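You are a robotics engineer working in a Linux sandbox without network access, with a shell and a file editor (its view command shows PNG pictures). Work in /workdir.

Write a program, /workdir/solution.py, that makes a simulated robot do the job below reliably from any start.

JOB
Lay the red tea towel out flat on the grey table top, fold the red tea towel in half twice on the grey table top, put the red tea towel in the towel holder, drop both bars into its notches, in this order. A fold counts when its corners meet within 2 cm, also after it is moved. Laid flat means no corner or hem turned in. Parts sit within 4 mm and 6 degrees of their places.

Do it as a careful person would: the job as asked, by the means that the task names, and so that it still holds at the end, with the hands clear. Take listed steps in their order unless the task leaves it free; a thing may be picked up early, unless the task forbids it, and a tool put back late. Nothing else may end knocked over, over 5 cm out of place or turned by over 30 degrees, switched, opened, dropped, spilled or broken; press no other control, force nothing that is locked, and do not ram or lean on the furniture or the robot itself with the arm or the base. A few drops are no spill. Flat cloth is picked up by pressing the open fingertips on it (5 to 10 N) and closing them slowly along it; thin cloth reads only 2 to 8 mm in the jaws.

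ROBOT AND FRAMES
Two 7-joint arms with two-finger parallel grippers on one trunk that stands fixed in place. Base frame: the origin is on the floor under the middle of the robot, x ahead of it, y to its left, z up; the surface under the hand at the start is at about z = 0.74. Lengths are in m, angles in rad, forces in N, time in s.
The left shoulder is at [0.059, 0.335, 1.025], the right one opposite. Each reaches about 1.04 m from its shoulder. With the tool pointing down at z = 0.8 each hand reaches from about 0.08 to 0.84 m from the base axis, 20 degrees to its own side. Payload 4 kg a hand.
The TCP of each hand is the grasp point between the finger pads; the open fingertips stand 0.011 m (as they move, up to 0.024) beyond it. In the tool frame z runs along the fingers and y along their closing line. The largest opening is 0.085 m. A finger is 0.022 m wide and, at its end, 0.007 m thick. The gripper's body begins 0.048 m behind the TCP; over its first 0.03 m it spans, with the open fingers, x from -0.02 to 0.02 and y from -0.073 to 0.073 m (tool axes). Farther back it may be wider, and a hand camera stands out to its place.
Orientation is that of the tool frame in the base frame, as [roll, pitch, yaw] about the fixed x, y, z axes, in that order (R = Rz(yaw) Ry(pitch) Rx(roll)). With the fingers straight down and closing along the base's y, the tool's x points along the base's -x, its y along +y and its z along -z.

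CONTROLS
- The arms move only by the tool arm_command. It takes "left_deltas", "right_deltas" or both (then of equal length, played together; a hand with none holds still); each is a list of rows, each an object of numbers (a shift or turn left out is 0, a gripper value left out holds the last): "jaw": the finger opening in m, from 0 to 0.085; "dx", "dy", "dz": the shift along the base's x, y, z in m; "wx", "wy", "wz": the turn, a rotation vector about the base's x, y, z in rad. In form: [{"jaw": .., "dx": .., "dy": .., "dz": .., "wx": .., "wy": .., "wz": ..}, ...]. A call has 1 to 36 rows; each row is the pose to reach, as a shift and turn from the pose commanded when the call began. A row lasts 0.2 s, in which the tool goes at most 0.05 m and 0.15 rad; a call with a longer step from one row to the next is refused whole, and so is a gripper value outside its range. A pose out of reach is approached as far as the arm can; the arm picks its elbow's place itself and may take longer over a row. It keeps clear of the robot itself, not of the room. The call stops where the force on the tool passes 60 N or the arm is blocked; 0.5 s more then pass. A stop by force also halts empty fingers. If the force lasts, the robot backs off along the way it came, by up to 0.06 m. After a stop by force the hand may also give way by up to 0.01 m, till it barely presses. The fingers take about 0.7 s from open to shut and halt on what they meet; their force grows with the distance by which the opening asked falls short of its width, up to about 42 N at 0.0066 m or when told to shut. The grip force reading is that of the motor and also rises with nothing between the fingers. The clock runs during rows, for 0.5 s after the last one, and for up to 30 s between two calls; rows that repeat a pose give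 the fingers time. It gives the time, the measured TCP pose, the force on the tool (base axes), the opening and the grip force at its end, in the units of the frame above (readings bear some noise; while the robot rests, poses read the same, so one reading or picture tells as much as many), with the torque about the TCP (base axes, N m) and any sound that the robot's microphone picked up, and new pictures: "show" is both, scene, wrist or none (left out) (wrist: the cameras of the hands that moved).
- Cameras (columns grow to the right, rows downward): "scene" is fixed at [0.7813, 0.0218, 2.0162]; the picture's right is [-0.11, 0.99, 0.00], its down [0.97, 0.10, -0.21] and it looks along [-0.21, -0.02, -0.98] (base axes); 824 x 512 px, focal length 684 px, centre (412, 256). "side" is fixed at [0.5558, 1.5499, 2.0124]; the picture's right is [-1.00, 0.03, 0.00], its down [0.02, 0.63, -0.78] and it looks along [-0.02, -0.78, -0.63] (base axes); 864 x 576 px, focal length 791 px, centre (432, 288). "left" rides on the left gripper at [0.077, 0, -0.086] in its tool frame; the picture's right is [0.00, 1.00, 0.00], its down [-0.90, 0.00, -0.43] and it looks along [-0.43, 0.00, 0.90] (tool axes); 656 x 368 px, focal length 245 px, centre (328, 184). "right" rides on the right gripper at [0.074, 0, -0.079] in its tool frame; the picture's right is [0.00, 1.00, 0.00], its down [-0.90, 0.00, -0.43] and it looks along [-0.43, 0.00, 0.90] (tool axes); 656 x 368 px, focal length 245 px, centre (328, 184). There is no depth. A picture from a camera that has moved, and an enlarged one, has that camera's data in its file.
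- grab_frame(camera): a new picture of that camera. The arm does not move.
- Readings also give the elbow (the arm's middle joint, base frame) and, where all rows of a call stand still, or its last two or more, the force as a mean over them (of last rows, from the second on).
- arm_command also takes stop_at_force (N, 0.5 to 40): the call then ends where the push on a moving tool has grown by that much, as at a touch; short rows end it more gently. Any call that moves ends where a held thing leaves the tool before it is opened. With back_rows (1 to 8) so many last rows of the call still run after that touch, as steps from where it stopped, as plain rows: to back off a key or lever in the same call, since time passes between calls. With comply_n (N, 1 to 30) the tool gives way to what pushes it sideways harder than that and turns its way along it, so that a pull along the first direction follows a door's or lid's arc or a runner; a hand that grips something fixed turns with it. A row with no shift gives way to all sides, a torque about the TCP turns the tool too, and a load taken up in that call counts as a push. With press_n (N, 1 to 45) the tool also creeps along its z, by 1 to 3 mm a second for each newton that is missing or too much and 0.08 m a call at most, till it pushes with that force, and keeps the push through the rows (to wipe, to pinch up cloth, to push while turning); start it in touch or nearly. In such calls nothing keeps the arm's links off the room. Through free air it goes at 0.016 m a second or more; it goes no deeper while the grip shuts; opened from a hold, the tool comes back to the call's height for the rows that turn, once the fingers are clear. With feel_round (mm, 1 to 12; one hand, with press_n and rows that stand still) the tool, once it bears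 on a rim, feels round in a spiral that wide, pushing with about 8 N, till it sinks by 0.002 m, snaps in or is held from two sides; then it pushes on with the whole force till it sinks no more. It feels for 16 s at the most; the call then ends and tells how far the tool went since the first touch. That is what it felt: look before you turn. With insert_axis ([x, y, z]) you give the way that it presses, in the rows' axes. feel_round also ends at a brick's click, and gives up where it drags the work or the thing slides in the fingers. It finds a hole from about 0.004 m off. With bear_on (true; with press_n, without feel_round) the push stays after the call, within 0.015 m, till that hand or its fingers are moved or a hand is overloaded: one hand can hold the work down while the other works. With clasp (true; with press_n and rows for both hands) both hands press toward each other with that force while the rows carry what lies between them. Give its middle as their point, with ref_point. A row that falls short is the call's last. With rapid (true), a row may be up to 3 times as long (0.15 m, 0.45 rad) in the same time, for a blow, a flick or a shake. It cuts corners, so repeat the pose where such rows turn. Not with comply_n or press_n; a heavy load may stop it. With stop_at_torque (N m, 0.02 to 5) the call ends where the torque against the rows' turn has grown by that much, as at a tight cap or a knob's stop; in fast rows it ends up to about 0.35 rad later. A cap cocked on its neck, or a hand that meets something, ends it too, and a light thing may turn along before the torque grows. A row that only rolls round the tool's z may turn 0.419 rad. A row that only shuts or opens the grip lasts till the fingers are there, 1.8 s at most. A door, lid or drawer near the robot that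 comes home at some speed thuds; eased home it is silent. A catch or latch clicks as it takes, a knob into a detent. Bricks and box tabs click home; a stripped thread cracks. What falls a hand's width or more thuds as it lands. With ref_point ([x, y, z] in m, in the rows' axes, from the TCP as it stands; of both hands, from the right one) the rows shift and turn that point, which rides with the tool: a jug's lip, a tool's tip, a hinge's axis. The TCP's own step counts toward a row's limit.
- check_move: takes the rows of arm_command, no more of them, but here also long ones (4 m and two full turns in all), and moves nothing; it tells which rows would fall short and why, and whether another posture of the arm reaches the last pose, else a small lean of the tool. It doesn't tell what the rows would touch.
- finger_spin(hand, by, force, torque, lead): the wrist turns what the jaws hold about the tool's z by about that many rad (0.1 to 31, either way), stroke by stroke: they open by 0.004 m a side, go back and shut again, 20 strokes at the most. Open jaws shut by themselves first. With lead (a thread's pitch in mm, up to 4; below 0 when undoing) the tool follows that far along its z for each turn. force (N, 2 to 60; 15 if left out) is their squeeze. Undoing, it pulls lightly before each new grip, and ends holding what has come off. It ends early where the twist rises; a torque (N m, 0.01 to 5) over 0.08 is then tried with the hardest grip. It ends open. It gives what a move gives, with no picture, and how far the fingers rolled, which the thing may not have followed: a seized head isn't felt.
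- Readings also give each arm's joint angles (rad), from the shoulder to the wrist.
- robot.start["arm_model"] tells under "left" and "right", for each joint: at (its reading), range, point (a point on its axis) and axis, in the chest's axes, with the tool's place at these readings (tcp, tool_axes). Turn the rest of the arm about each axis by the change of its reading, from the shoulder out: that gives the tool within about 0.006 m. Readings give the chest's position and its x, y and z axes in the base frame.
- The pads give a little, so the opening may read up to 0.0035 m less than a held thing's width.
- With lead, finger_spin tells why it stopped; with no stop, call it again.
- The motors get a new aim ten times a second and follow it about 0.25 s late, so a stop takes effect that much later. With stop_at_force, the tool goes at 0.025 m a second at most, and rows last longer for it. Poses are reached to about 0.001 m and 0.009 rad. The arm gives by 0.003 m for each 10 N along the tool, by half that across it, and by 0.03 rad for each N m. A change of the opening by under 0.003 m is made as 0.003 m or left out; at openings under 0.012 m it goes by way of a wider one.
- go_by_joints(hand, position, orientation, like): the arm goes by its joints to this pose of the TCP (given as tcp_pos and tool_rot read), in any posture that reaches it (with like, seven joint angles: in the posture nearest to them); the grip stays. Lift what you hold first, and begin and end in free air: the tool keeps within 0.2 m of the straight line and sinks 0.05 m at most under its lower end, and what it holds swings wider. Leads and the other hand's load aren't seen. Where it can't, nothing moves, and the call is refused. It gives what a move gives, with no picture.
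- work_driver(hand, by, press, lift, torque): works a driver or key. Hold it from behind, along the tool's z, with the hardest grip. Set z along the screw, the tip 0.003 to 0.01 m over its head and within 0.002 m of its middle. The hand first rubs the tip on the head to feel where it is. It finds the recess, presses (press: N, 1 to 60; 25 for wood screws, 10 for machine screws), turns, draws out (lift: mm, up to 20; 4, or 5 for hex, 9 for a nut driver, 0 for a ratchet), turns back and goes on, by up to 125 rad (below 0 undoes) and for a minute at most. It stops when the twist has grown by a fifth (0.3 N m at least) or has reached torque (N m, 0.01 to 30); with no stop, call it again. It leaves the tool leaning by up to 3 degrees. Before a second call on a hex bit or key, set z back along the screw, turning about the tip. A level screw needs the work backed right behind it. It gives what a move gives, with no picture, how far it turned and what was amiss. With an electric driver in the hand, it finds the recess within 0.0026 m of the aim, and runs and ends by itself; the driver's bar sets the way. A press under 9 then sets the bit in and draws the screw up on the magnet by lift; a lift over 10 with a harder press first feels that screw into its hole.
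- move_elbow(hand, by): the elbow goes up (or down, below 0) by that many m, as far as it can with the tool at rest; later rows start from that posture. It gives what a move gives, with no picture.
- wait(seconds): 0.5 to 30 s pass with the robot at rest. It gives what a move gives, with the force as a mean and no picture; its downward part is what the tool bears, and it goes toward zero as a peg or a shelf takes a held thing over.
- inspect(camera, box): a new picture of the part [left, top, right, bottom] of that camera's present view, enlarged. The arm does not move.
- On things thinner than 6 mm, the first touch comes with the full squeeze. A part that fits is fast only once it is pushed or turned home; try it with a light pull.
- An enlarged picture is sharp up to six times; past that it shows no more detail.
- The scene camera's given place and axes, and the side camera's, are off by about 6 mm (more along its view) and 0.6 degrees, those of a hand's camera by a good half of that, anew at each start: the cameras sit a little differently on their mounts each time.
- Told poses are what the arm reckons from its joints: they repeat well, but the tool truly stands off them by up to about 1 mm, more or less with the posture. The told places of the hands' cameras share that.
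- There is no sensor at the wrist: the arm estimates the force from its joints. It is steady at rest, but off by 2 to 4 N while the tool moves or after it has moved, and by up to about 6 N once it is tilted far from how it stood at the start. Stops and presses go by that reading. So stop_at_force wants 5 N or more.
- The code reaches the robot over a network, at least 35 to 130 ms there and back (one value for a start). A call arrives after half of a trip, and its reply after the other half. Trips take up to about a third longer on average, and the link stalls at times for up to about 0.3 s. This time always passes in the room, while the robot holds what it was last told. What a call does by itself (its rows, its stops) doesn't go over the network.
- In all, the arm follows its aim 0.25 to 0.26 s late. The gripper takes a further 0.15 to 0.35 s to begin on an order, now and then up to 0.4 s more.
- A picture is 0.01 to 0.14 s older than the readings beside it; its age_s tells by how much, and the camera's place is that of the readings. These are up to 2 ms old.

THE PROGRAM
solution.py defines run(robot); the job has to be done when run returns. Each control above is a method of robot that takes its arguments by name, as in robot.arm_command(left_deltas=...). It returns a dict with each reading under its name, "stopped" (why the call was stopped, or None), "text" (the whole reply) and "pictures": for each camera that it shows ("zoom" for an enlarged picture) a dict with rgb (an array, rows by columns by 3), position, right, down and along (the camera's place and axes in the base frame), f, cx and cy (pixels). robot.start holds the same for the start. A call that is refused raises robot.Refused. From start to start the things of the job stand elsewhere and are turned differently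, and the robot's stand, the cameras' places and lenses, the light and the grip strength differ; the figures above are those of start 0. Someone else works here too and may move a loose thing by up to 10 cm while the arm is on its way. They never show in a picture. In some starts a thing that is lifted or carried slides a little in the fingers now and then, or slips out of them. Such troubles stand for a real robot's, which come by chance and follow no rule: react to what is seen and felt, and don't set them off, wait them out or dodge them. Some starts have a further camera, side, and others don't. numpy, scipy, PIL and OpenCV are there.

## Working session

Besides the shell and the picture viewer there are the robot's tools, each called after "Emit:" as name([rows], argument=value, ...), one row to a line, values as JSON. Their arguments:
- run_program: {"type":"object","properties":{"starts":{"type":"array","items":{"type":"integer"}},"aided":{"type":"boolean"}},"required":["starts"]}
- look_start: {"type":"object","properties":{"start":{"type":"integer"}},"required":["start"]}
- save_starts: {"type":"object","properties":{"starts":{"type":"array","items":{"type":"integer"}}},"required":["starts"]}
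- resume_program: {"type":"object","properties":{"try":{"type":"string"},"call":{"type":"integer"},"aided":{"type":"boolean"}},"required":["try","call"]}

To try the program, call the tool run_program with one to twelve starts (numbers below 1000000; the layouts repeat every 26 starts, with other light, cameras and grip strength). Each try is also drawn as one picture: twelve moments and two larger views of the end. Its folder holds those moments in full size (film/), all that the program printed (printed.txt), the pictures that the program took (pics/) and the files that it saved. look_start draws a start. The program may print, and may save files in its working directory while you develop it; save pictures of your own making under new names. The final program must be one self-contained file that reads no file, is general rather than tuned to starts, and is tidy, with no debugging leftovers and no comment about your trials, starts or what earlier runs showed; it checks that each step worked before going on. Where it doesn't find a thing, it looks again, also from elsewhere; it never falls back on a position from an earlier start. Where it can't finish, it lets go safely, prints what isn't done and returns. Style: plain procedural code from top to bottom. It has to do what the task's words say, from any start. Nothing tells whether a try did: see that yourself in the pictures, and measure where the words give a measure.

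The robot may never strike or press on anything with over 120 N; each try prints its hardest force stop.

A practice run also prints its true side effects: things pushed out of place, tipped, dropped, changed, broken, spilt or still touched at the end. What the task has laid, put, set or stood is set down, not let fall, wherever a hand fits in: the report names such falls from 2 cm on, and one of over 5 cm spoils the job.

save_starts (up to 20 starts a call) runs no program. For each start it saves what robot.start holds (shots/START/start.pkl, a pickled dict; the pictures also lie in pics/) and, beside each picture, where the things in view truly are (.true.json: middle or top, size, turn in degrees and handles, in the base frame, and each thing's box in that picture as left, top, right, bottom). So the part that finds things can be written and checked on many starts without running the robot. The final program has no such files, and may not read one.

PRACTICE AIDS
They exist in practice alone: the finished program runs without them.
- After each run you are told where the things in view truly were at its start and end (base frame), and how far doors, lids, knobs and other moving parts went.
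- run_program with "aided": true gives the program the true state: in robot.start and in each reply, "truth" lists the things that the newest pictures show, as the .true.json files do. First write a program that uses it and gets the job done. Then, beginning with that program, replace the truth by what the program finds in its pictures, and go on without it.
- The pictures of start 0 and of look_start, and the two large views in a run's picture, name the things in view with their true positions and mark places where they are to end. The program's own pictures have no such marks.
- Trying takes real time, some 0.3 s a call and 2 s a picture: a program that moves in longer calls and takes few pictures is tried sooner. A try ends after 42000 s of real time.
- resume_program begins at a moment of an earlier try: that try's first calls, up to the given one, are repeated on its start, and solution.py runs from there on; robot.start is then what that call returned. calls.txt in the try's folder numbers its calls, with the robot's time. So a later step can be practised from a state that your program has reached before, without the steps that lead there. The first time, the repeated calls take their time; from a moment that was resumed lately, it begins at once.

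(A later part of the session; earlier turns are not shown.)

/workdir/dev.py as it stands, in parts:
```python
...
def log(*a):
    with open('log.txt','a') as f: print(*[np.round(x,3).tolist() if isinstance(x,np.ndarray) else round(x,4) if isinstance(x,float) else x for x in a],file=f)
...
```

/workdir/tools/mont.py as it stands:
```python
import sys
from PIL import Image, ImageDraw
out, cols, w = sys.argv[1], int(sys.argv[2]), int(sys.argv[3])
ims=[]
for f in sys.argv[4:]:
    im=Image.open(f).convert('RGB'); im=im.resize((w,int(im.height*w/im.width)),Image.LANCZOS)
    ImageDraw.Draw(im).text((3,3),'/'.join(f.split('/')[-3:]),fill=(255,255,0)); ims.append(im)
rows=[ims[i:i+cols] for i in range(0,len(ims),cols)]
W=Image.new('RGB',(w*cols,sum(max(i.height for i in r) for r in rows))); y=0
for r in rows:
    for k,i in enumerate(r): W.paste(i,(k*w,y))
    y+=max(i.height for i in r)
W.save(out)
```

Emit:
run_program(starts=[1,2,3,5,8,11,13,18,4,6,15,17], aided=true)

```text
start 1: the program ran to its end; ended at 522 s after 185 calls; force stops 0; side effects: none; picture: runs/078_start1/film.png
truly, at the start (base frame, m): red tea towel middle [0.559, -0.349, 0.765], its own corners [[0.542, -0.246, 0.746], [0.435, -0.323, 0.741], [0.511, -0.495, 0.741], [0.708, -0.268, 0.741]], 22% lying open; grey table top top [0.678, -0.424, 0.74], turned -90.0 degrees; towel holder top [0.618, -0.724, 0.748], turned -90.0 degrees; dark wooden bar middle [0.386, -0.74, 0.751], turned -4.0 degrees; dark wooden bar middle [0.456, -0.742, 0.751], turned -179.0 degrees; scrap dish middle [0.443, 0.184, 0.751], turned -90.0 degrees; tap handle middle [0.528, 0.324, 0.892], turned -90.0 degrees; ribbed cover nut middle [0.568, 0.324, 0.852], turned -90.0 degrees
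truly, at the end (base frame, m): red tea towel middle [0.514, -0.304, 0.741], its own corners [[0.333, -0.078, 0.742], [0.676, -0.05, 0.752], [0.678, -0.534, 0.756], [0.356, -0.555, 0.748]], 96% lying open; grey table top top [0.678, -0.424, 0.74], turned -90.0 degrees; towel holder top [0.618, -0.724, 0.748], turned -90.0 degrees; dark wooden bar middle [0.386, -0.74, 0.751], turned -4.0 degrees; dark wooden bar middle [0.456, -0.742, 0.751], turned -179.0 degrees

start 2: the program ran to its end; ended at 521 s after 188 calls; force stops 0; side effects: red towel is still touched; picture: runs/078_start2/film.png
truly, at the start (base frame, m): red tea towel middle [0.565, -0.261, 0.766], its own corners [[0.564, -0.181, 0.745], [0.472, -0.272, 0.743], [0.509, -0.384, 0.743], [0.692, -0.176, 0.741]], 18% lying open; grey table top top [0.678, -0.374, 0.74], turned -90.0 degrees; towel holder top [0.618, -0.674, 0.748], turned -90.0 degrees; dark wooden bar middle [0.381, -0.644, 0.751], turned -178.0 degrees; dark wooden bar middle [0.453, -0.625, 0.751], turned 178.0 degrees; scrap dish middle [0.443, 0.234, 0.751], turned -90.0 degrees; tap handle middle [0.528, 0.374, 0.892], turned -90.0 degrees; towel holder middle [0.618, -0.674, 0.77], turned -90.0 degrees; ribbed cover nut middle [0.568, 0.374, 0.852], turned -90.0 degrees
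truly, at the end (base frame, m): red tea towel middle [0.551, -0.18, 0.741], its own corners [[0.725, 0.064, 0.755], [0.385, 0.066, 0.741], [0.378, -0.426, 0.741], [0.727, -0.416, 0.746]], 99% lying open; grey table top top [0.678, -0.374, 0.74], turned -90.0 degrees; towel holder top [0.618, -0.674, 0.748], turned -90.0 degrees; dark wooden bar middle [0.381, -0.644, 0.751], turned -178.0 degrees; dark wooden bar middle [0.453, -0.64, 0.751], turned 178.0 degrees; scrap dish middle [0.443, 0.234, 0.751], turned -90.0 degrees; leaflet middle [0.847, 0.374, 0.873], turned -90.0 degrees; ribbed cover nut middle [0.568, 0.374, 0.852], turned -90.0 degrees; tap handle middle [0.528, 0.374, 0.892], turned -90.0 degrees

start 3: the program ran to its end; ended at 523 s after 186 calls; force stops 0; side effects: none; picture: runs/078_start3/film.png
truly, at the start (base frame, m): red tea towel middle [0.623, -0.325, 0.766], its own corners [[0.62, -0.239, 0.751], [0.535, -0.325, 0.745], [0.6, -0.336, 0.793], [0.773, -0.271, 0.741]], 16% lying open; grey table top top [0.678, -0.424, 0.74], turned -90.0 degrees; towel holder top [0.618, -0.724, 0.748], turned -90.0 degrees; dark wooden bar middle [0.367, -0.697, 0.751], turned 178.0 degrees; dark wooden bar middle [0.454, -0.747, 0.751], turned -176.0 degrees; towel holder middle [0.618, -0.724, 0.77], turned -90.0 degrees; scrap dish middle [0.443, 0.184, 0.751], turned -90.0 degrees
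truly, at the end (base frame, m): red tea towel middle [0.552, -0.242, 0.741], its own corners [[0.379, -0.491, 0.741], [0.728, -0.474, 0.742], [0.717, 0.002, 0.757], [0.379, 0.0, 0.749]], 99% lying open; grey table top top [0.678, -0.424, 0.74], turned -90.0 degrees; towel holder top [0.618, -0.724, 0.748], turned -90.0 degrees; dark wooden bar middle [0.367, -0.697, 0.751], turned 178.0 degrees; dark wooden bar middle [0.454, -0.747, 0.751], turned -176.0 degrees

start 5: the program ran to its end; ended at 412 s after 173 calls; force stops 2, the hardest at 60 N; side effects: none; picture: runs/078_start5/film.png
truly, at the start (base frame, m): red tea towel middle [0.52, 0.228, 0.767], its own corners [[0.498, 0.309, 0.741], [0.44, 0.201, 0.742], [0.504, 0.187, 0.786], [0.647, 0.336, 0.749]], 17% lying open; grey table top top [0.678, 0.026, 0.74], turned -90.0 degrees; towel holder top [0.618, -0.274, 0.748], turned -90.0 degrees; dark wooden bar middle [0.394, -0.242, 0.751], turned 178.0 degrees; dark wooden bar middle [0.445, -0.279, 0.751], turned 179.0 degrees; towel holder middle [0.618, -0.274, 0.77], turned -90.0 degrees
truly, at the end (base frame, m): red tea towel middle [0.622, -0.27, 0.752], its own corners [[0.54, -0.149, 0.761], [0.541, -0.148, 0.757], [0.544, -0.148, 0.75], [0.545, -0.148, 0.749]], 25% lying open; grey table top top [0.678, 0.026, 0.74], turned -90.0 degrees; towel holder top [0.618, -0.274, 0.748], turned -90.0 degrees; dark wooden bar middle [0.482, -0.259, 0.778], turned -57.0 degrees; dark wooden bar middle [0.452, -0.279, 0.751], turned 180.0 degrees; scrap dish middle [0.443, 0.634, 0.751], turned -90.0 degrees; towel holder middle [0.618, -0.274, 0.77], turned -90.0 degrees
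Not done: dropping the bars into their notches (the bars are not both in their notches).

start 8: the program ran to its end; ended at 522 s after 193 calls; force stops 0; side effects: red towel is still touched; picture: runs/078_start8/film.png
truly, at the start (base frame, m): red tea towel middle [0.452, -0.046, 0.768], its own corners [[0.458, 0.04, 0.741], [0.369, -0.033, 0.741], [0.373, -0.175, 0.769], [0.607, -0.019, 0.741]], 19% lying open; grey table top top [0.578, -0.174, 0.74], turned -90.0 degrees; towel holder top [0.518, -0.474, 0.748], turned -90.0 degrees; dark wooden bar middle [0.264, -0.445, 0.751], turned 178.0 degrees; dark wooden bar middle [0.332, -0.449, 0.751], turned 173.0 degrees; towel holder middle [0.518, -0.474, 0.77], turned -90.0 degrees
truly, at the end (base frame, m): red tea towel middle [0.562, 0.007, 0.745], its own corners [[0.436, 0.277, 0.741], [0.716, 0.092, 0.741], [0.744, -0.208, 0.752], [0.398, -0.217, 0.741]], 79% lying open; grey table top top [0.578, -0.174, 0.74], turned -90.0 degrees; towel holder top [0.518, -0.474, 0.748], turned -90.0 degrees; dark wooden bar middle [0.264, -0.445, 0.751], turned 178.0 degrees; dark wooden bar middle [0.332, -0.449, 0.751], turned 173.0 degrees; leaflet middle [0.747, 0.574, 0.873], turned -90.0 degrees; scrap dish middle [0.343, 0.434, 0.751], turned -90.0 degrees

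start 11: the program ran to its end; ended at 521 s after 192 calls; force stops 0; side effects: red towel is still touched; picture: runs/078_start11/film.png
truly, at the start (base frame, m): red tea towel middle [0.568, -0.104, 0.767], its own corners [[0.526, -0.025, 0.742], [0.468, -0.141, 0.744], [0.629, -0.243, 0.741], [0.663, 0.013, 0.741]], 20% lying open; grey table top top [0.678, -0.324, 0.74], turned -90.0 degrees; towel holder top [0.618, -0.624, 0.748], turned -90.0 degrees; dark wooden bar middle [0.376, -0.602, 0.751], turned 172.0 degrees; dark wooden bar middle [0.454, -0.64, 0.751], turned -178.0 degrees; towel holder middle [0.618, -0.624, 0.77], turned -90.0 degrees
truly, at the end (base frame, m): red tea towel middle [0.573, -0.12, 0.755], its own corners [[0.469, 0.133, 0.812], [0.687, 0.094, 0.743], [0.701, -0.372, 0.751], [0.438, -0.353, 0.813]], 76% lying open; grey table top top [0.678, -0.324, 0.74], turned -90.0 degrees; towel holder top [0.618, -0.624, 0.748], turned -90.0 degrees; dark wooden bar middle [0.376, -0.602, 0.751], turned 172.0 degrees; dark wooden bar middle [0.454, -0.64, 0.751], turned -178.0 degrees; scrap dish middle [0.443, 0.284, 0.751], turned -90.0 degrees; ribbed cover nut middle [0.568, 0.424, 0.852], turned -90.0 degrees; tap handle middle [0.529, 0.424, 0.892], turned -90.0 degrees; towel holder middle [0.618, -0.624, 0.77], turned -90.0 degrees

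start 13: the program ran to its end; ended at 527 s after 191 calls; force stops 0; side effects: red towel is still touched; picture: runs/078_start13/film.png
truly, at the start (base frame, m): red tea towel middle [0.476, 0.128, 0.765], its own corners [[0.43, 0.209, 0.746], [0.386, 0.098, 0.741], [0.46, 0.003, 0.782], [0.596, 0.232, 0.741]], 19% lying open; grey table top top [0.628, -0.024, 0.74], turned -90.0 degrees; towel holder top [0.568, -0.324, 0.748], turned -90.0 degrees; dark wooden bar middle [0.334, -0.237, 0.751], turned 6.0 degrees; dark wooden bar middle [0.403, -0.319, 0.751], turned -180.0 degrees; towel holder middle [0.568, -0.324, 0.77], turned -90.0 degrees
truly, at the end (base frame, m): red tea towel middle [0.235, 0.185, 0.818], its own corners [[0.239, 0.487, 0.905], [0.278, 0.29, 0.629], [0.234, -0.079, 0.928], [0.221, 0.077, 0.654]], 19% lying open; grey table top top [0.628, -0.024, 0.74], turned -90.0 degrees; towel holder top [0.568, -0.324, 0.748], turned -90.0 degrees; dark wooden bar middle [0.334, -0.237, 0.751], turned 6.0 degrees; dark wooden bar middle [0.403, -0.319, 0.751], turned -180.0 degrees; scrap dish middle [0.393, 0.584, 0.751], turned -90.0 degrees; tap handle middle [0.478, 0.724, 0.892], turned -90.0 degrees; ribbed cover nut middle [0.518, 0.724, 0.852], turned -90.0 degrees; towel holder middle [0.568, -0.324, 0.77], turned -90.0 degrees

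start 18: the program ran to its end; ended at 522 s after 186 calls; force stops 0; side effects: none; picture: runs/078_start18/film.png
truly, at the start (base frame, m): red tea towel middle [0.668, 0.224, 0.764], its own corners [[0.637, 0.311, 0.741], [0.563, 0.198, 0.741], [0.614, 0.089, 0.749], [0.753, 0.318, 0.746]], 20% lying open; grey table top top [0.778, 0.026, 0.74], turned -90.0 degrees; towel holder top [0.718, -0.274, 0.748], turned -90.0 degrees; dark wooden bar middle [0.472, -0.304, 0.751], turned 178.0 degrees; dark wooden bar middle [0.541, -0.281, 0.751], turned -172.0 degrees
truly, at the end (base frame, m): red tea towel middle [0.547, 0.307, 0.745], its own corners [[0.461, 0.415, 0.742], [0.463, 0.411, 0.741], [0.462, 0.423, 0.749], [0.472, 0.425, 0.748]], 25% lying open; grey table top top [0.778, 0.026, 0.74], turned -90.0 degrees; towel holder top [0.718, -0.274, 0.748], turned -90.0 degrees; dark wooden bar middle [0.472, -0.304, 0.751], turned 178.0 degrees; dark wooden bar middle [0.541, -0.281, 0.751], turned -172.0 degrees; towel holder middle [0.718, -0.274, 0.77], turned -90.0 degrees

start 4: the program ran to its end; ended at 521 s after 185 calls; force stops 0; side effects: red towel is still touched; picture: runs/078_start4/film.png
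truly, at the start (base frame, m): red tea towel middle [0.515, -0.192, 0.768], its own corners [[0.454, -0.115, 0.741], [0.408, -0.239, 0.741], [0.56, -0.327, 0.751], [0.623, -0.097, 0.741]], 20% lying open; grey table top top [0.578, -0.374, 0.74], turned -90.0 degrees; towel holder top [0.518, -0.674, 0.748], turned -90.0 degrees; dark wooden bar middle [0.274, -0.641, 0.751], turned -178.0 degrees; dark wooden bar middle [0.334, -0.633, 0.751], turned 176.0 degrees; towel holder middle [0.518, -0.674, 0.77], turned -90.0 degrees; scrap dish middle [0.343, 0.234, 0.751], turned -90.0 degrees; tap handle middle [0.429, 0.374, 0.892], turned -90.0 degrees
truly, at the end (base frame, m): red tea towel middle [0.579, -0.155, 0.746], its own corners [[0.619, 0.126, 0.785], [0.409, -0.072, 0.741], [0.674, -0.436, 0.767], [0.397, -0.257, 0.75]], 57% lying open; grey table top top [0.578, -0.374, 0.74], turned -90.0 degrees; towel holder top [0.518, -0.674, 0.748], turned -90.0 degrees; dark wooden bar middle [0.274, -0.641, 0.751], turned -178.0 degrees; dark wooden bar middle [0.349, -0.715, 0.751], turned 176.0 degrees; leaflet middle [0.747, 0.374, 0.873], turned -90.0 degrees; scrap dish middle [0.343, 0.234, 0.751], turned -90.0 degrees

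start 6: the program ran to its end; ended at 522 s after 192 calls; force stops 0; side effects: red towel is still touched; picture: runs/078_start6/film.png
truly, at the start (base frame, m): red tea towel middle [0.636, 0.251, 0.766], its own corners [[0.661, 0.335, 0.741], [0.558, 0.281, 0.747], [0.553, 0.113, 0.741], [0.783, 0.217, 0.741]], 21% lying open; grey table top top [0.778, 0.026, 0.74], turned -90.0 degrees; towel holder top [0.718, -0.274, 0.748], turned -90.0 degrees; dark wooden bar middle [0.495, -0.264, 0.751], turned -179.0 degrees; dark wooden bar middle [0.554, -0.252, 0.751], turned -178.0 degrees; towel holder middle [0.718, -0.274, 0.77], turned -90.0 degrees
truly, at the end (base frame, m): red tea towel middle [0.704, 0.223, 0.745], its own corners [[0.619, 0.47, 0.741], [0.638, 0.47, 0.741], [0.638, -0.025, 0.741], [0.615, -0.018, 0.747]], 50% lying open; grey table top top [0.778, 0.026, 0.74], turned -90.0 degrees; towel holder top [0.718, -0.274, 0.748], turned -90.0 degrees; dark wooden bar middle [0.495, -0.264, 0.751], turned -179.0 degrees; dark wooden bar middle [0.554, -0.252, 0.751], turned -178.0 degrees; towel holder middle [0.718, -0.274, 0.77], turned -90.0 degrees; scrap dish middle [0.543, 0.634, 0.751], turned -90.0 degrees; leaflet middle [0.947, 0.774, 0.873], turned -90.0 degrees

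start 15: the program ran to its end; ended at 522 s after 200 calls; force stops 0; side effects: red towel is still touched; picture: runs/078_start15/film.png
truly, at the start (base frame, m): red tea towel middle [0.553, 0.109, 0.761], its own corners [[0.542, 0.189, 0.741], [0.46, 0.096, 0.741], [0.48, -0.001, 0.742], [0.706, 0.151, 0.743]], 20% lying open; grey table top top [0.678, -0.074, 0.74], turned -90.0 degrees; towel holder top [0.618, -0.374, 0.748], turned -90.0 degrees; dark wooden bar middle [0.379, -0.317, 0.751], turned -173.0 degrees; dark wooden bar middle [0.456, -0.394, 0.751], turned -177.0 degrees; towel holder middle [0.618, -0.374, 0.77], turned -90.0 degrees
truly, at the end (base frame, m): red tea towel middle [0.423, 0.118, 0.969], its own corners [[0.41, 0.316, 1.13], [0.43, 0.348, 0.822], [0.434, -0.131, 0.849], [0.407, -0.064, 1.138]], 28% lying open; grey table top top [0.678, -0.074, 0.74], turned -90.0 degrees; towel holder top [0.618, -0.374, 0.748], turned -90.0 degrees; dark wooden bar middle [0.379, -0.317, 0.751], turned -173.0 degrees; dark wooden bar middle [0.456, -0.394, 0.751], turned -177.0 degrees

start 17: the program ran to its end; ended at 423 s after 164 calls; force stops 0; side effects: none; picture: runs/078_start17/film.png
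truly, at the start (base frame, m): red tea towel middle [0.435, -0.152, 0.767], its own corners [[0.461, -0.068, 0.741], [0.341, -0.132, 0.742], [0.411, -0.191, 0.796], [0.617, -0.113, 0.742]], 20% lying open; grey table top top [0.578, -0.274, 0.74], turned -90.0 degrees; towel holder top [0.518, -0.574, 0.748], turned -90.0 degrees; dark wooden bar middle [0.266, -0.495, 0.751], turned -179.0 degrees; dark wooden bar middle [0.32, -0.611, 0.751], turned 176.0 degrees; towel holder middle [0.518, -0.574, 0.77], turned -90.0 degrees
truly, at the end (base frame, m): red tea towel middle [0.517, -0.561, 0.752], its own corners [[0.431, -0.443, 0.763], [0.435, -0.453, 0.751], [0.436, -0.442, 0.752], [0.442, -0.441, 0.752]], 25% lying open; grey table top top [0.578, -0.274, 0.74], turned -90.0 degrees; towel holder top [0.518, -0.574, 0.748], turned -90.0 degrees; dark wooden bar middle [0.518, -0.645, 0.793], turned -90.0 degrees; dark wooden bar middle [0.518, -0.504, 0.793], turned 90.0 degrees; scrap dish middle [0.343, 0.334, 0.751], turned -90.0 degrees; towel holder middle [0.518, -0.574, 0.77], turned -90.0 degrees; leaflet middle [0.747, 0.474, 0.873], turned -90.0 degrees
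The towel lies folded in the holder, and both bars sit in their notches.
```

```bash
cd /workdir && mkdir -p keep078 && cp -r runs/078_start* keep078/; cat > tools/story.py <<'E'
import sys,re
for r in sys.argv[1:]:
    t=0; out=[]
    for l in open(r+'/log.txt').read().split('\n'):
        m=re.match(r'\[(\w+)\] t=([\d.]+)',l)
        if m: t=int(float(m.group(2)))
        l=re.sub(r'0\.(\d{3})\d*',lambda m:str(int(m.group(1))),l.strip())
        if l.startswith('spread'): out.append(f'\n  {t}s sp'+l[7:])
        elif l.startswith(('hems','blunt','diagonal','hem span','weak','again','AGAIN','FLAT','FOLD','IN','BARS','TROUBLE','STACK','bow','lift:')): out.append(l[:75].replace('strokes ','').replace("'",'').replace(', ',',').replace('left: ','L').replace('right: ','R').replace('diagonal span','D').replace('hem span','H'))
        elif l.startswith('box'): out.append('box('+','.join(l.split(']')[1].split('[')[0].split()[1:])+')')
    print('==',r.split('/')[-1],' '.join(out))
E
python3 tools/story.py keep078/078_start{1,2,3,5,8,11}
```

```text
== 078_start1 
  15s sp229 D 590 H 457 
  103s sp905 
  124s sp911 box(484,321,6,15) hems [[2,4]] {} 
  149s sp1.0213 box(491,356,8,7) hems [[4,3],[9,4]] {L1} 
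  164s sp1.0255 box(492,357,5,7) hems [[3,2],[5,4]] {} 
  192s sp1.0319 box(495,358,4,3) box(493,358,5,4) blunt [[5,5],[0,1]] FLAT bow [-3,-2] [246,-246] FOLD1 box(496,181,6,4) box(494,180,6,5) lift: stopped in row 4 (right hand): the held thing left the tool; the comm weak lift: stopped in row 4 (right hand): the held thing left the tool; the comm weak FOLD2 box(237,189,11,8) STACK top short [-1,-11] weave 332 AGAIN: the corners of the second fold do not meet 
  314s sp272 weak weak weak again: a tip of the towel cannot be pinched 
  393s sp179 D 580 H 438 
  482s sp875 box(473,313,11,25) hems [[7,3]] {} 
  507s sp1.0044 box(486,354,10,7) hems [[4,2],[2,12]] {R1} TROUBLE time cap
== 078_start2 
  15s sp185 weak D 582 H 437 
  112s sp984 
  131s sp992 box(483,350,0.01,12) hems [[2,4]] {} 
  156s sp958 box(494,330,7,29) hems [[4,9]] {} 
  181s sp1.0278 box(496,355,5,5) hems [[4,11],[3,3]] {} 
  206s sp946 box(494,326,5,25) hems [[1,8]] {} 
  234s sp1.0311 box(495,357,5,4) box(493,357,6,4) blunt [[1,14],[2,2]] box(495,357,5,4) hems [[2,13],[3,3]] {L5,R6} 
  298s sp951 box(478,350,31,14) hems [[2,12],[4,3]] {} 
  323s sp950 box(494,327,6,32) hems [[0,4]] {} 
  349s sp1.0284 D 580 H 436 
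  435s sp877 box(477,0.31,12,12) hems [[4,6]] {} 
  462s sp1.0321 box(495,358,7,4) hems [[0,10],[7,3]] {} 
  488s sp947 box(494,327,6,27) hems [[4,6]] {} 
  513s sp1.0292 box(496,356,6,4) hems [[1,11],[4,4]] {L5,R5} TROUBLE time cap
== 078_start3 
  15s sp176 D 453 D 590 H 453 
  152s sp909 
  175s sp905 box(484,321,11,10) hems [[14,3]] {L1} 
  188s sp920 box(488,324,11,6) hems [[6,2]] {} 
  214s sp1.0298 box(494,358,8,4) hems [[10,3],[4,14]] {L1,R1} 
  240s sp823 D 591 H 451 
  326s sp891 box(480,317,10,12) hems [[4,5]] {} 
  351s sp1.0238 box(493,355,8,6) hems [[12,3],[3,7]] {L1} 
  365s sp1.0218 box(493,355,7,6) hems [[12,2],[4,11]] {} 
  390s sp1.0346 box(495,359,7,4) box(493,360,7,4) blunt [[1,12],[1,1]] box(495,359,7,4) hems [[3,11],[3,2]] {R1} 
  408s sp998 box(483,354,10,10) box(481,355,10,10) blunt [[0,9],[2,1]] box(483,354,10,10) hems [[2,8],[3,2]] {} 
  434s sp1.0216 box(490,357,8,8) box(489,357,8,8) blunt [[12,0],[2,6]] box(490,357,8,8) hems [[12,0],[3,5]] {L6,R5} 
  497s sp901 box(470,327,49,33) hems [[4,5]] {} TROUBLE time cap
== 078_start5 
  11s sp168 D 576 H 442 
  90s sp848 
  112s sp862 box(481,304,23,15) hems [[2,13]] {R1} 
  126s sp878 box(479,315,10,17) hems [[1,6]] {} 
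  153s sp1.0006 box(486,354,8,7) hems [[0,5],[3,5]] {} 
  179s sp1.0335 box(495,358,5,5) box(494,357,5,4) blunt [[0,1],[2,5]] FLAT bow [-0,-3] [246,-247] FOLD1 box(496,181,6,7) box(495,179,6,7) FOLD2 box(249,178,3,4) STACK top short [2,-1] weave 602 IN box(247,177,3,3) STACK top short [2,0.0] weave 596 again: stopped in row 13 (right hand): the held thing left the tool; the co again: stopped in row 14 (right hand): the force on the tool passed its lim again: the fingers met something beside the bar again: stopped in row 14 (right hand): the held thing left the tool; the co again: the fingers met something beside the bar again: the fingers met something beside the bar again: stopped in row 14 (right hand): the force on the tool passed its lim again: stopped in row 14 (right hand): the held thing left the tool; the co TROUBLE the bars are not both in their notches
== 078_start8 
  15s sp205 D 589 weak H 412 
  112s sp919 
  137s sp915 box(471,323,22,23) hems [[4,3]] {} 
  165s sp1.0242 box(493,357,10,5) hems [[2,0],[15,3]] {L1} 
  181s sp777 D 587 D 591 H 421 
  316s sp848 box(475,305,24,19) hems [[1,3]] {} 
  344s sp942 box(493,328,11,11) hems [[13,0]] {L1} 
  358s sp778 D 564 H 393 
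  445s sp851 box(471,309,26,30) hems [[3,4]] {} lift: stopped in row 4 (left hand): the held thing left the tool; the comma weak 
  460s sp881 box(486,314,30,28) hems [[3,0]] {} 
  485s sp1.0164 box(493,351,6,6) hems [[3,2],[1,6]] {} 
  510s sp1.032 box(497,357,9,4) box(495,357,9,4) blunt [[12,1],[2,2]] box(497,357,9,4) hems [[13,2],[3,3]] {L1} TROUBLE time cap
== 078_start11 
  15s sp205 D 590 H 452 
  103s sp864 
  124s sp869 box(488,303,9,10) hems [[3,3]] {} 
  149s sp1.036 box(497,358,10,4) hems [[0,1],[15,5]] {L1} 
  164s sp792 D 591 H 439 
  259s sp885 box(486,314,22,15) hems [[1,3]] {} 
  283s sp1.034 box(497,358,11,6) hems [[1,1],[17,5]] {L1} 
  297s sp771 D 583 H 440 
  385s sp887 box(485,312,15,14) hems [[1,7]] {} 
  410s sp954 box(496,329,11,13) hems [[15,5]] {L1} 
  425s sp726 D 591 H 436 
  511s sp867 box(483,307,22,17) hems [[0,4]] {} TROUBLE time cap
```

```bash
cd /workdir && sleep 20; python3 tools/story.py runs/078_start{13,18,4,6,15,17}
```

```text
== 078_start13 
  16s sp192 weak D 577 H 426 
  116s sp828 
  134s sp821 box(459,302,19,40) hems [[4,2]] {} 
  162s sp1.0097 box(489,353,10,10) hems [[1,3],[4,12]] {R1} 
  178s sp792 weak D 589 H 437 
  270s sp870 box(473,313,12,15) hems [[4,1]] {} 
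  299s sp1.0095 box(488,356,8,5) hems [[0,0],[3,10]] {R1} 
  315s sp817 D 589 weak H 424 
  417s sp865 box(468,313,14,35) hems [[4,3]] {} 
  446s sp1.0181 box(0.49,357,8,5) hems [[1,0],[5,13]] {R1} 
  461s sp782 weak D 566 TROUBLE time cap
== 078_start18 
  15s sp209 D 591 H 421 
  111s sp896 
  133s sp885 box(460,327,21,23) hems [[4,3]] {} 
  162s sp1.0267 box(493,358,8,4) hems [[2,2],[12,4]] {L1} 
  177s sp355 D 593 H 448 
  261s sp964 box(483,333,19,20) hems [[3,3]] {} 
  287s sp950 box(492,329,7,16) hems [[13,3]] {L1} 
  302s sp358 D 568 H 450 
  390s sp988 box(484,350,10,9) hems [[4,11]] {} 
  416s sp1.0131 box(491,353,10,9) hems [[1,6],[8,4]] {} 
  442s sp1.0285 box(497,356,8,4) box(496,356,8,4) blunt [[4,0],[1,7]] FLAT bow [-5,-1] [248,-248] FOLD1 box(500,180,5,5) box(497,178,4,5) FOLD2 box(233,183,15,9) AGAIN: the layers of the second fold do not lie on each other 
  518s sp257 TROUBLE time cap
== 078_start4 
  15s sp212 weak D 592 H 416 
  131s sp915 
  150s sp899 box(454,334,18,21) hems [[3,3]] {} 
  178s sp1.0234 box(492,358,7,5) hems [[0,0],[3,11]] {R1} 
  192s sp790 D 577 H 405 
  285s sp880 box(474,314,10,37) hems [[2,2]] {} 
  313s sp1.0242 box(493,358,7,4) hems [[0,0],[4,10]] {R1} 
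  327s sp812 D 572 H 437 
  415s sp889 box(480,313,10,30) hems [[3,2]] {} 
  444s sp1.022 box(494,355,7,5) hems [[1,0],[4,10]] {R1} 
  458s sp792 D 591 TROUBLE time cap
== 078_start6 
  10s sp218 D 590 weak H 435 
  111s sp858 
  129s sp853 box(473,305,13,14) hems [[1,3]] {} 
  155s sp1.0168 box(491,355,8,6) hems [[4,11],[9,4]] {} 
  179s sp1.0252 box(497,354,7,6) box(494,352,7,7) blunt [[7,0],[3,2]] FLAT bow [-3,-3] [247,-247] FOLD1 box(499,179,5,6) box(495,177,5,6) lift: stopped in row 4 (right hand): the held thing left the tool; the comm weak FOLD2 AGAIN: the folded towel is not seen whole 
  292s sp248 D 435 D 438 D 437 D 432 
  472s sp530 D 453 TROUBLE time cap
== 078_start15 
  13s sp216 weak D 587 H 437 
  113s sp885 
  134s sp860 box(478,305,10,18) hems [[3,5]] {} lift: stopped in row 4 (right hand): the held thing left the tool; the comm weak 
  148s sp883 box(488,310,16,12) hems [[1,3]] {} 
  172s sp915 box(493,317,6,24) hems [[7,12]] {R1} 
  186s sp705 D 589 H 437 
  277s sp877 box(481,310,12,29) hems [[3,3]] {} 
  301s sp1.0122 box(490,353,9,7) hems [[1,4],[5,11]] {R1} 
  316s sp810 D 590 H 438 
  401s sp869 box(476,308,10,0.02) hems [[8,3]] {} 
  426s sp1.0181 box(491,354,9,7) hems [[2,1],[4,10]] {R1} 
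  442s sp805 weak D 579 TROUBLE time cap
== 078_start17 
  15s sp215 D 430 D 590 D 591 H 452 
  188s sp925 
  211s sp926 box(493,323,7,4) hems [[2,9]] {} 
  237s sp1.0277 box(493,358,6,4) hems [[1,4],[5,4]] {} 
  264s sp1.0281 box(493,357,5,5) box(491,358,5,6) blunt [[7,1],[2,4]] FLAT bow [-4,-3] [245,-246] FOLD1 box(496,178,8,7) box(493,177,8,7) FOLD2 box(237,185,6,8) STACK top short [-0.0,1] weave 510 IN box(247,182,4,3) STACK top short [-1,3] weave 570 BARS
```

```bash
cd /workdir && grep -n -A1 -E "^\[(pinned|stroked)\]" keep078/078_start11/log.txt | head -20 | cut -c1-260; grep -n -A1 -E "^\[(pinned|stroked)\]" keep078/078_start18/log.txt | head -5 | cut -c1-260; grep -n -A1 -E "^\[(pinned|stroked)\]" keep078/078_start5/log.txt | head -5 | cut -c1-260; ls keep078/078_start11/*survey.jpg keep078/078_start18/*survey.jpg | tr '\n' ' '
```

```text
59:[pinned] t=156.2 real=926 l:[0.422, 0.057, 0.8] y180 w=0.0064 F=[0.2, -0.8, 1.3] r:[0.547, -0.173, 0.741] y180 w=0.0052 F=[-0.1, -0.3, 7.1]
60-       [[0.715, 0.102, 0.756], [0.385, 0.098, 0.743], [0.375, -0.389, 0.741], [0.718, -0.383, 0.756]] 0.99 0.756 
61:[stroked] t=159.6 real=950 l:[0.36, 0.123, 0.791] y180 w=0.006 F=[-0.7, -1.4, 0.8] r:[0.548, -0.171, 0.741] y180 w=0.0048 F=[0.2, 1.0, 7.3]
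62-       [[0.652, 0.119, 0.755], [0.463, -0.092, 0.741], [0.354, -0.346, 0.741], [0.698, -0.372, 0.757]] 0.75 0.794 
--
117:[pinned] t=290.2 real=1866 l:[0.421, 0.054, 0.8] y180 w=0.0052 F=[-0.2, -0.1, -0.2] r:[0.547, -0.173, 0.742] y180 w=0.0056 F=[-1.0, -1.6, 8.4]
118-       [[0.721, 0.105, 0.752], [0.382, 0.092, 0.741], [0.38, -0.392, 0.741], [0.721, -0.379, 0.757]] 0.99 0.757 
119:[stroked] t=292.8 real=1892 l:[0.358, 0.12, 0.79] y180 w=0.0048 F=[-1.1, -0.4, 1.9] r:[0.547, -0.172, 0.741] y180 w=0.0052 F=[-1.1, -0.8, 6.2]
120-       [[0.638, 0.125, 0.757], [0.456, -0.072, 0.741], [0.352, -0.349, 0.741], [0.693, -0.36, 0.757]] 0.74 0.79 
--
173:[pinned] t=416.7 real=2834 l:[0.42, 0.054, 0.8] y180 w=0.0052 F=[0.2, -0.6, 1.0] r:[0.531, -0.173, 0.741] y180 w=0.0048 F=[-1.2, -2.0, 8.9]
174-       [[0.692, 0.104, 0.749], [0.38, 0.092, 0.744], [0.375, -0.392, 0.741], [0.692, -0.383, 0.745]] 0.91 0.756 
175:[stroked] t=420.0 real=2865 l:[0.36, 0.12, 0.789] y180 w=0.0052 F=[-1.0, 0.2, 1.5] r:[0.532, -0.172, 0.741] y180 w=0.0048 F=[-0.1, -0.2, 8.7]
176-       [[0.608, 0.119, 0.747], [0.374, -0.076, 0.746], [0.349, -0.345, 0.741], [0.663, -0.365, 0.745]] 0.69 0.774 
62:[pinned] t=169.2 real=973 l:[0.523, 0.395, 0.801] y180 w=0.0061 F=[0.9, -0.6, 0.3] r:[0.659, 0.177, 0.745] y180 w=0.0068 F=[-1.4, 0.7, 7.2]
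63-       [[0.498, -0.046, 0.749], [0.833, -0.025, 0.759], [0.822, 0.457, 0.75], [0.479, 0.437, 0.749]] 0.98 0.759 
64:[stroked] t=172.3 real=993 l:[0.459, 0.457, 0.79] y180 w=0.0061 F=[2.0, -2.0, -1.1] r:[0.658, 0.181, 0.743] y180 w=0.0061 F=[-2.9, 2.5, 8.5]
65-       [[0.47, 0.001, 0.749], [0.808, -0.005, 0.759], [0.763, 0.481, 0.75], [0.439, 0.472, 0.79]] 0.9 0.792 
--
49:[pinned] t=119.5 real=786 l:[0.572, 0.257, 0.741] y180 w=0.0061 F=[-0.4, -0.5, 7.9] r:[0.453, 0.053, 0.8] y180 w=0.0063 F=[-0.4, -1.0, -0.2]
50-       [[0.703, -0.015, 0.749], [0.413, 0.011, 0.747], [0.463, 0.496, 0.741], [0.691, 0.462, 0.742]] 0.82 0.772 
51:[stroked] t=122.1 real=804 l:[0.572, 0.256, 0.741] y180 w=0.0061 F=[-0.5, -1.9, 7.9] r:[0.388, -0.009, 0.79] y180 w=0.0067 F=[1.9, 2.9, -0.3]
52-       [[0.652, -0.029, 0.744], [0.374, -0.017, 0.784], [0.433, 0.464, 0.741], [0.714, 0.458, 0.741]] 0.79 0.793 
keep078/078_start11/v01_survey.jpg keep078/078_start11/v08_survey.jpg keep078/078_start11/v09_survey.jpg keep078/078_start11/v12_survey.jpg keep078/078_start11/v13_survey.jpg keep078/078_start11/v20_survey.jpg keep078/078_start11/v23_survey.jpg keep078/078_start11/v24_survey.jpg keep078/078_start11/v31_survey.jpg keep078/078_start11/v34_survey.jpg keep078/078_start11/v35_survey.jpg keep078/078_start11/v42_survey.jpg keep078/078_start18/v01_survey.jpg keep078/078_start18/v08_survey.jpg keep078/078_start18/v09_survey.jpg keep078/078_start18/v12_survey.jpg keep078/078_start18/v13_survey.jpg keep078/078_start18/v20_survey.jpg keep078/078_start18/v23_survey.jpg keep078/078_start18/v24_survey.jpg keep078/078_start18/v31_survey.jpg keep078/078_start18/v34_survey.jpg keep078/078_start18/v37_survey.jpg keep078/078_start18/v39_survey.jpg keep078/078_start18/v46_survey.jpg 
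```

```bash
cd /workdir && f(){ ls keep078/078_start$1/*survey.jpg | sed -n "$2p"; }; python3 tools/mont.py /tmp/m.png 4 420 $(f 11 4,5) $(f 18 4,5) $(f 13 4,5) $(f 4 4,5) $(f 5 3,4) $(f 3 3,4)
```

```text
(no output)
```

View /tmp/m.png

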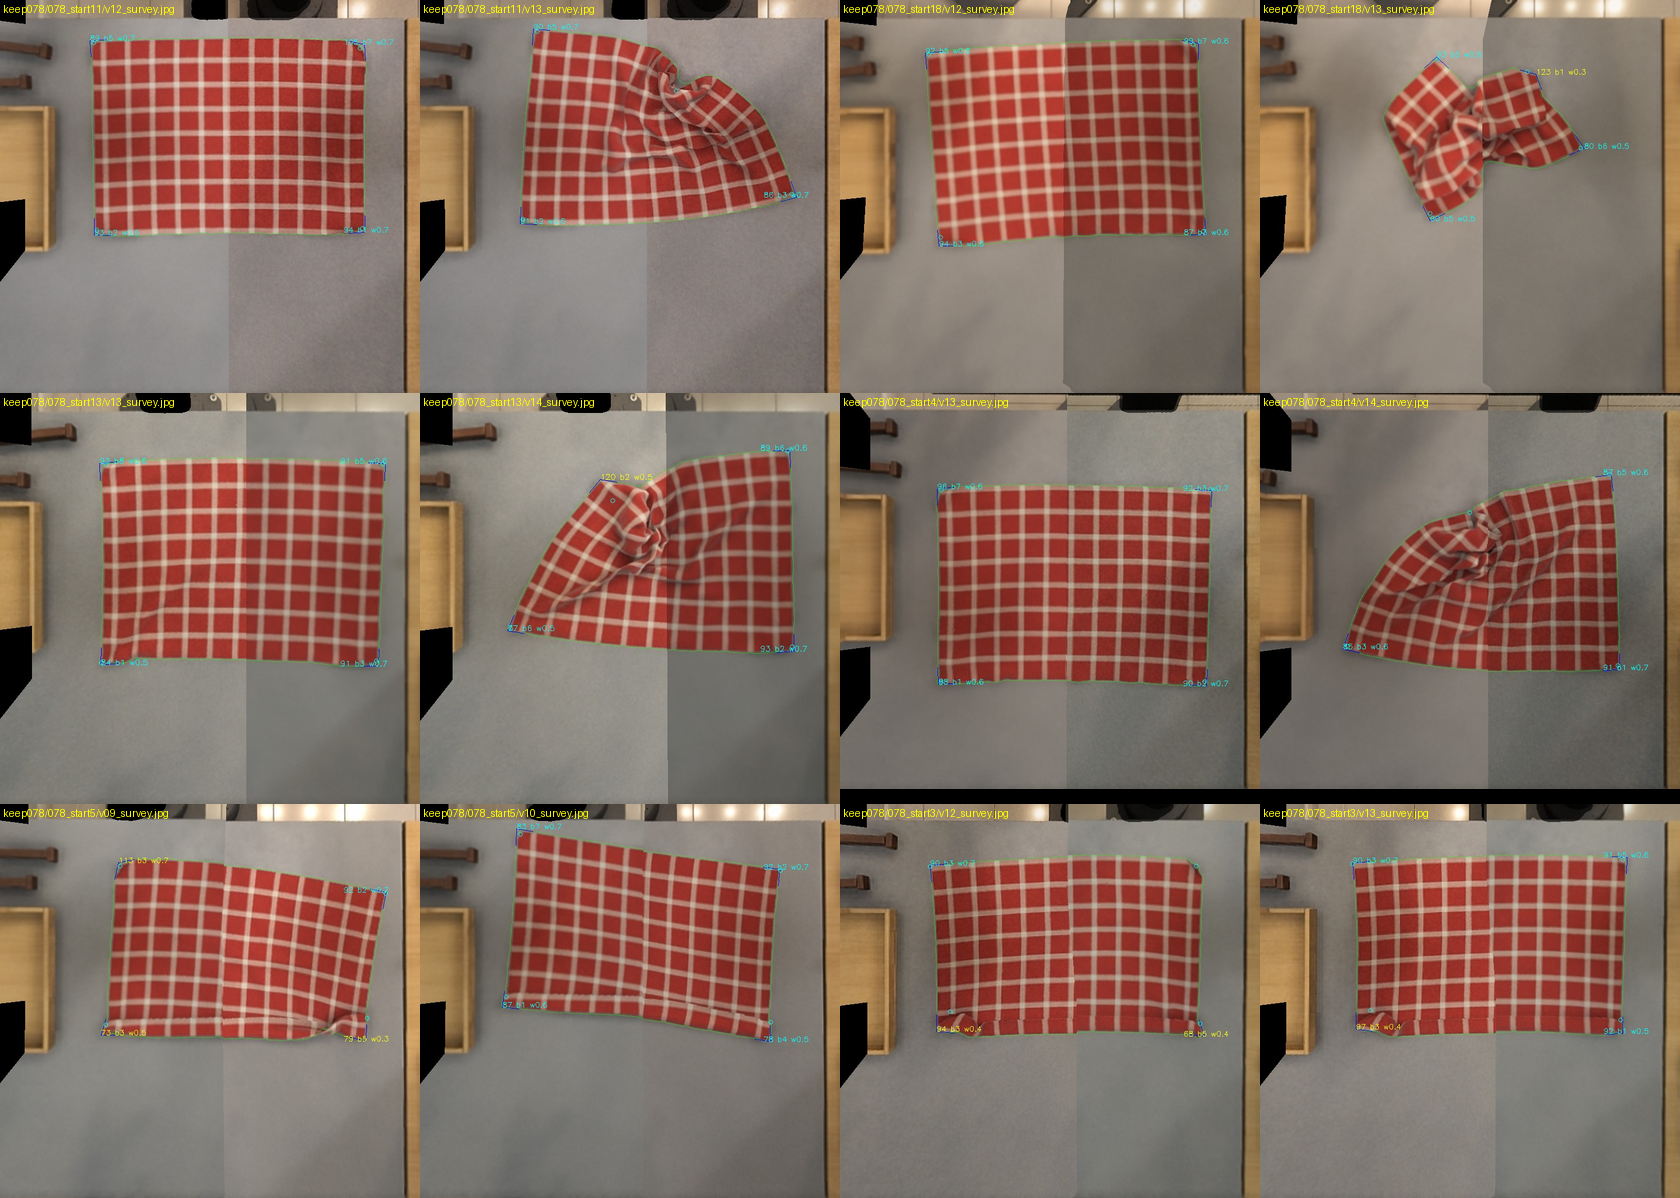

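```bash
cd /workdir && sed -n '/^IN/,$p' keep078/078_start5/log.txt | sed -n '8,200p' | grep -v "^ *\[\[" | cut -c1-330 | head -60; ls keep078/078_start5/*bar.jpg keep078/078_start5/*holder.jpg | tr '\n' ' '
```

```text
holder [0.616, -0.276, 0.0, 0.0] [0.6161, -0.2736, -0.0017, -0.0023] ('holder', 112, 112, 1e-05) [([0.618, -0.274, 0.77], -90.0, 0)]
seated [] taken []
bars at (-0.2, 0.0) [[0.392, -0.24, 1.536, 0.0], [0.444, -0.28, 1.571, 0.0]]
bar [0.392, -0.24, 1.536, 0.0] [0.3901, -0.2416, 1.5407, -0.0014] ('bar', 44, 44, 0.00023) [([0.394, -0.242, 0.751], 178.0, 0), ([0.445, -0.279, 0.751], 179.0, 0)]
plan 4.6823 3.1399 0.0 0.0
   off right 0.0765 stopped in row 13 (right hand): the held thing left the tool []
again: stopped in row 13 (right hand): the held thing left the tool; the comm
holder [0.616, -0.272, 0.0, 0.0] [0.6163, -0.2731, -0.0017, -0.0023] ('holder', 107, 112, 1e-05) [([0.618, -0.274, 0.77], -90.0, 0)]
seated [] taken []
bars at (-0.2, 0.0) [[0.444, -0.28, 1.571, 0.02], [0.468, -0.264, 0.559, 0.02]]
bar [0.444, -0.276, 1.571, 0.02] [0.4417, -0.2794, 1.5536, -0.0014] ('bar', 41, 44, 1e-05) [([0.475, -0.262, 0.777], -59.0, 174), ([0.445, -0.279, 0.751], 179.0, 0)]
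plan 4.6952 3.1399 0.0 0.0
   elbow right -0.192 0.2425 0.222 2.8 None
   off right 0.0176 stopped in row 14 (right hand): the force on the tool passed []
again: stopped in row 14 (right hand): the force on the tool passed its limit
holder [0.616, -0.276, 0.0, 0.0] [0.6161, -0.2732, -0.0015, -0.0023] ('holder', 107, 112, 1e-05) [([0.618, -0.274, 0.77], -90.0, 0)]
seated [] taken []
bars at (-0.2, 0.0) [[0.444, -0.28, 1.571, 0.02], [0.468, -0.264, 0.559, 0.02]]
bar [0.444, -0.276, 1.571, 0.02] [0.4418, -0.2794, 1.5499, -0.0018] ('bar', 41, 44, 6e-05) [([0.475, -0.262, 0.777], -59.0, 174), ([0.445, -0.279, 0.751], 179.0, 0)]
plan 4.6915 3.1401 0.0 0.0
   off right 0.0175  []
   off right 0.0401 stopped in row 2 (right hand): the force on the tool changed []
again: the fingers met something beside the bar
holder [0.616, -0.276, 0.0, 0.0] [0.6163, -0.2731, -0.001, -0.0019] ('holder', 107, 112, 1e-05) [([0.618, -0.274, 0.77], -90.0, 0)]
seated [] taken []
bars at (-0.2, 0.0) [[0.444, -0.284, 1.536, 0.0], [0.464, -0.268, 0.559, 0.0]]
bar [0.444, -0.28, 1.571, 0.0] [0.4435, -0.2792, 1.5544, -0.0015] ('bar', 41, 44, 3e-05) [([0.476, -0.262, 0.777], -58.0, 173), ([0.447, -0.279, 0.751], 179.0, 0)]
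plan 4.696 3.1406 0.0 0.0
   off right 0.0184 stopped in row 14 (right hand): the held thing left the tool []
again: stopped in row 14 (right hand): the held thing left the tool; the comm
holder [0.616, -0.276, 0.0, 0.0] [0.6161, -0.273, -0.0018, -0.0021] ('holder', 107, 112, 4e-05) [([0.618, -0.274, 0.77], -90.0, 0)]
seated [] taken []
bars at (-0.2, 0.0) [[0.444, -0.28, 1.571, 0.0], [0.468, -0.264, 0.559, 0.0]]
bar [0.444, -0.284, 1.571, 0.0] [0.4446, -0.2793, 1.5559, -0.0011] ('bar', 41, 44, 2e-05) [([0.477, -0.261, 0.777], -58.0, 173), ([0.448, -0.279, 0.751], 179.0, 0)]
plan 4.6975 3.1398 0.0 0.0
   off right 0.0173  []
   off right 0.0417 stopped in row 1 (right hand): the force on the tool changed []
again: the fingers met something beside the bar
holder [0.616, -0.276, 0.0, 0.0] [0.6161, -0.2732, -0.002, -0.0023] ('holder', 107, 112, 1e-05) [([0.618, -0.274, 0.77], -90.0, 0)]
seated [] taken [1]
bars at (-0.2, 0.0) [[0.448, -0.28, 1.571, 0.02], [0.468, -0.264, 0.559, 0.0]]
bar [0.444, -0.28, 1.571, 0.0] [0.4446, -0.2791, 1.5582, -0.0017] ('bar', 42, 44, 2e-05) [([0.476, -0.261, 0.777], -58.0, 173), ([0.448, -0.279, 0.751], 179.0, 0)]
plan 4.6998 3.1396 0.0 0.0
   off right 0.0183  []
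   off right 0.0404 stopped in row 2 (right hand): the force on the tool changed []
again: the fingers met something beside the bar
holder [0.616, -0.276, 0.0, 0.0] [0.6163, -0.2731, -0.0018, -0.0022] ('holder', 108, 112, 2e-05) [([0.618, -0.274, 0.77], -90.0, 0)]
seated [] taken []
bars at (-0.2, 0.0) [[0.448, -0.28, 1.571, 0.0], [0.464, -0.264, 0.593, 0.0]]
bar [0.444, -0.28, 1.571, 0.0] [0.4457, -0.2789, 1.5593, -0.0013] ('bar', 42, 44, 1e-05) [([0.476, -0.26, 0.777], -57.0, 173), ([0.449, -0.279, 0.751], 179.0, 0)]
plan 4.7009 3.1397 0.0 0.0
   off right 0.0172 stopped in row 14 (right hand): the force on the tool passed []
again: stopped in row 14 (right hand): the force on the tool passed its limit
holder [0.616, -0.276, 0.0, 0.0] [0.6163, -0.2731, -0.0026, -0.0021] ('holder', 107, 112, 1e-05) [([0.618, -0.274, 0.77], -90.0, 0)]
seated [] taken []
bars at (-0.2, 0.0) [[0.448, -0.28, 1.571, 0.0], [0.472, -0.264, 0.593, 0.0]]
bar [0.452, -0.276, 1.571, 0.02] [0.4481, -0.279, 1.564, -0.0013] ('bar', 42, 44, 4e-05) [([0.482, -0.259, 0.778], -57.0, 173), ([0.451, -0.279, 0.751], 180.0, 0)]
plan 4.7056 3.139 0.0 0.0
   elbow right -0.126 0.2991 0.271 2.6 None
   off right 0.0184 stopped in row 14 (right hand): the held thing left the tool []
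keep078/078_start5/v23_holder.jpg keep078/078_start5/v27_holder.jpg keep078/078_start5/v28_bar.jpg keep078/078_start5/v29_holder.jpg keep078/078_start5/v30_bar.jpg keep078/078_start5/v31_holder.jpg keep078/078_start5/v32_bar.jpg keep078/078_start5/v33_holder.jpg keep078/078_start5/v34_bar.jpg keep078/078_start5/v35_holder.jpg keep078/078_start5/v36_bar.jpg keep078/078_start5/v37_holder.jpg keep078/078_start5/v38_bar.jpg keep078/078_start5/v39_holder.jpg keep078/078_start5/v40_bar.jpg keep078/078_start5/v41_holder.jpg keep078/078_start5/v42_bar.jpg 
```

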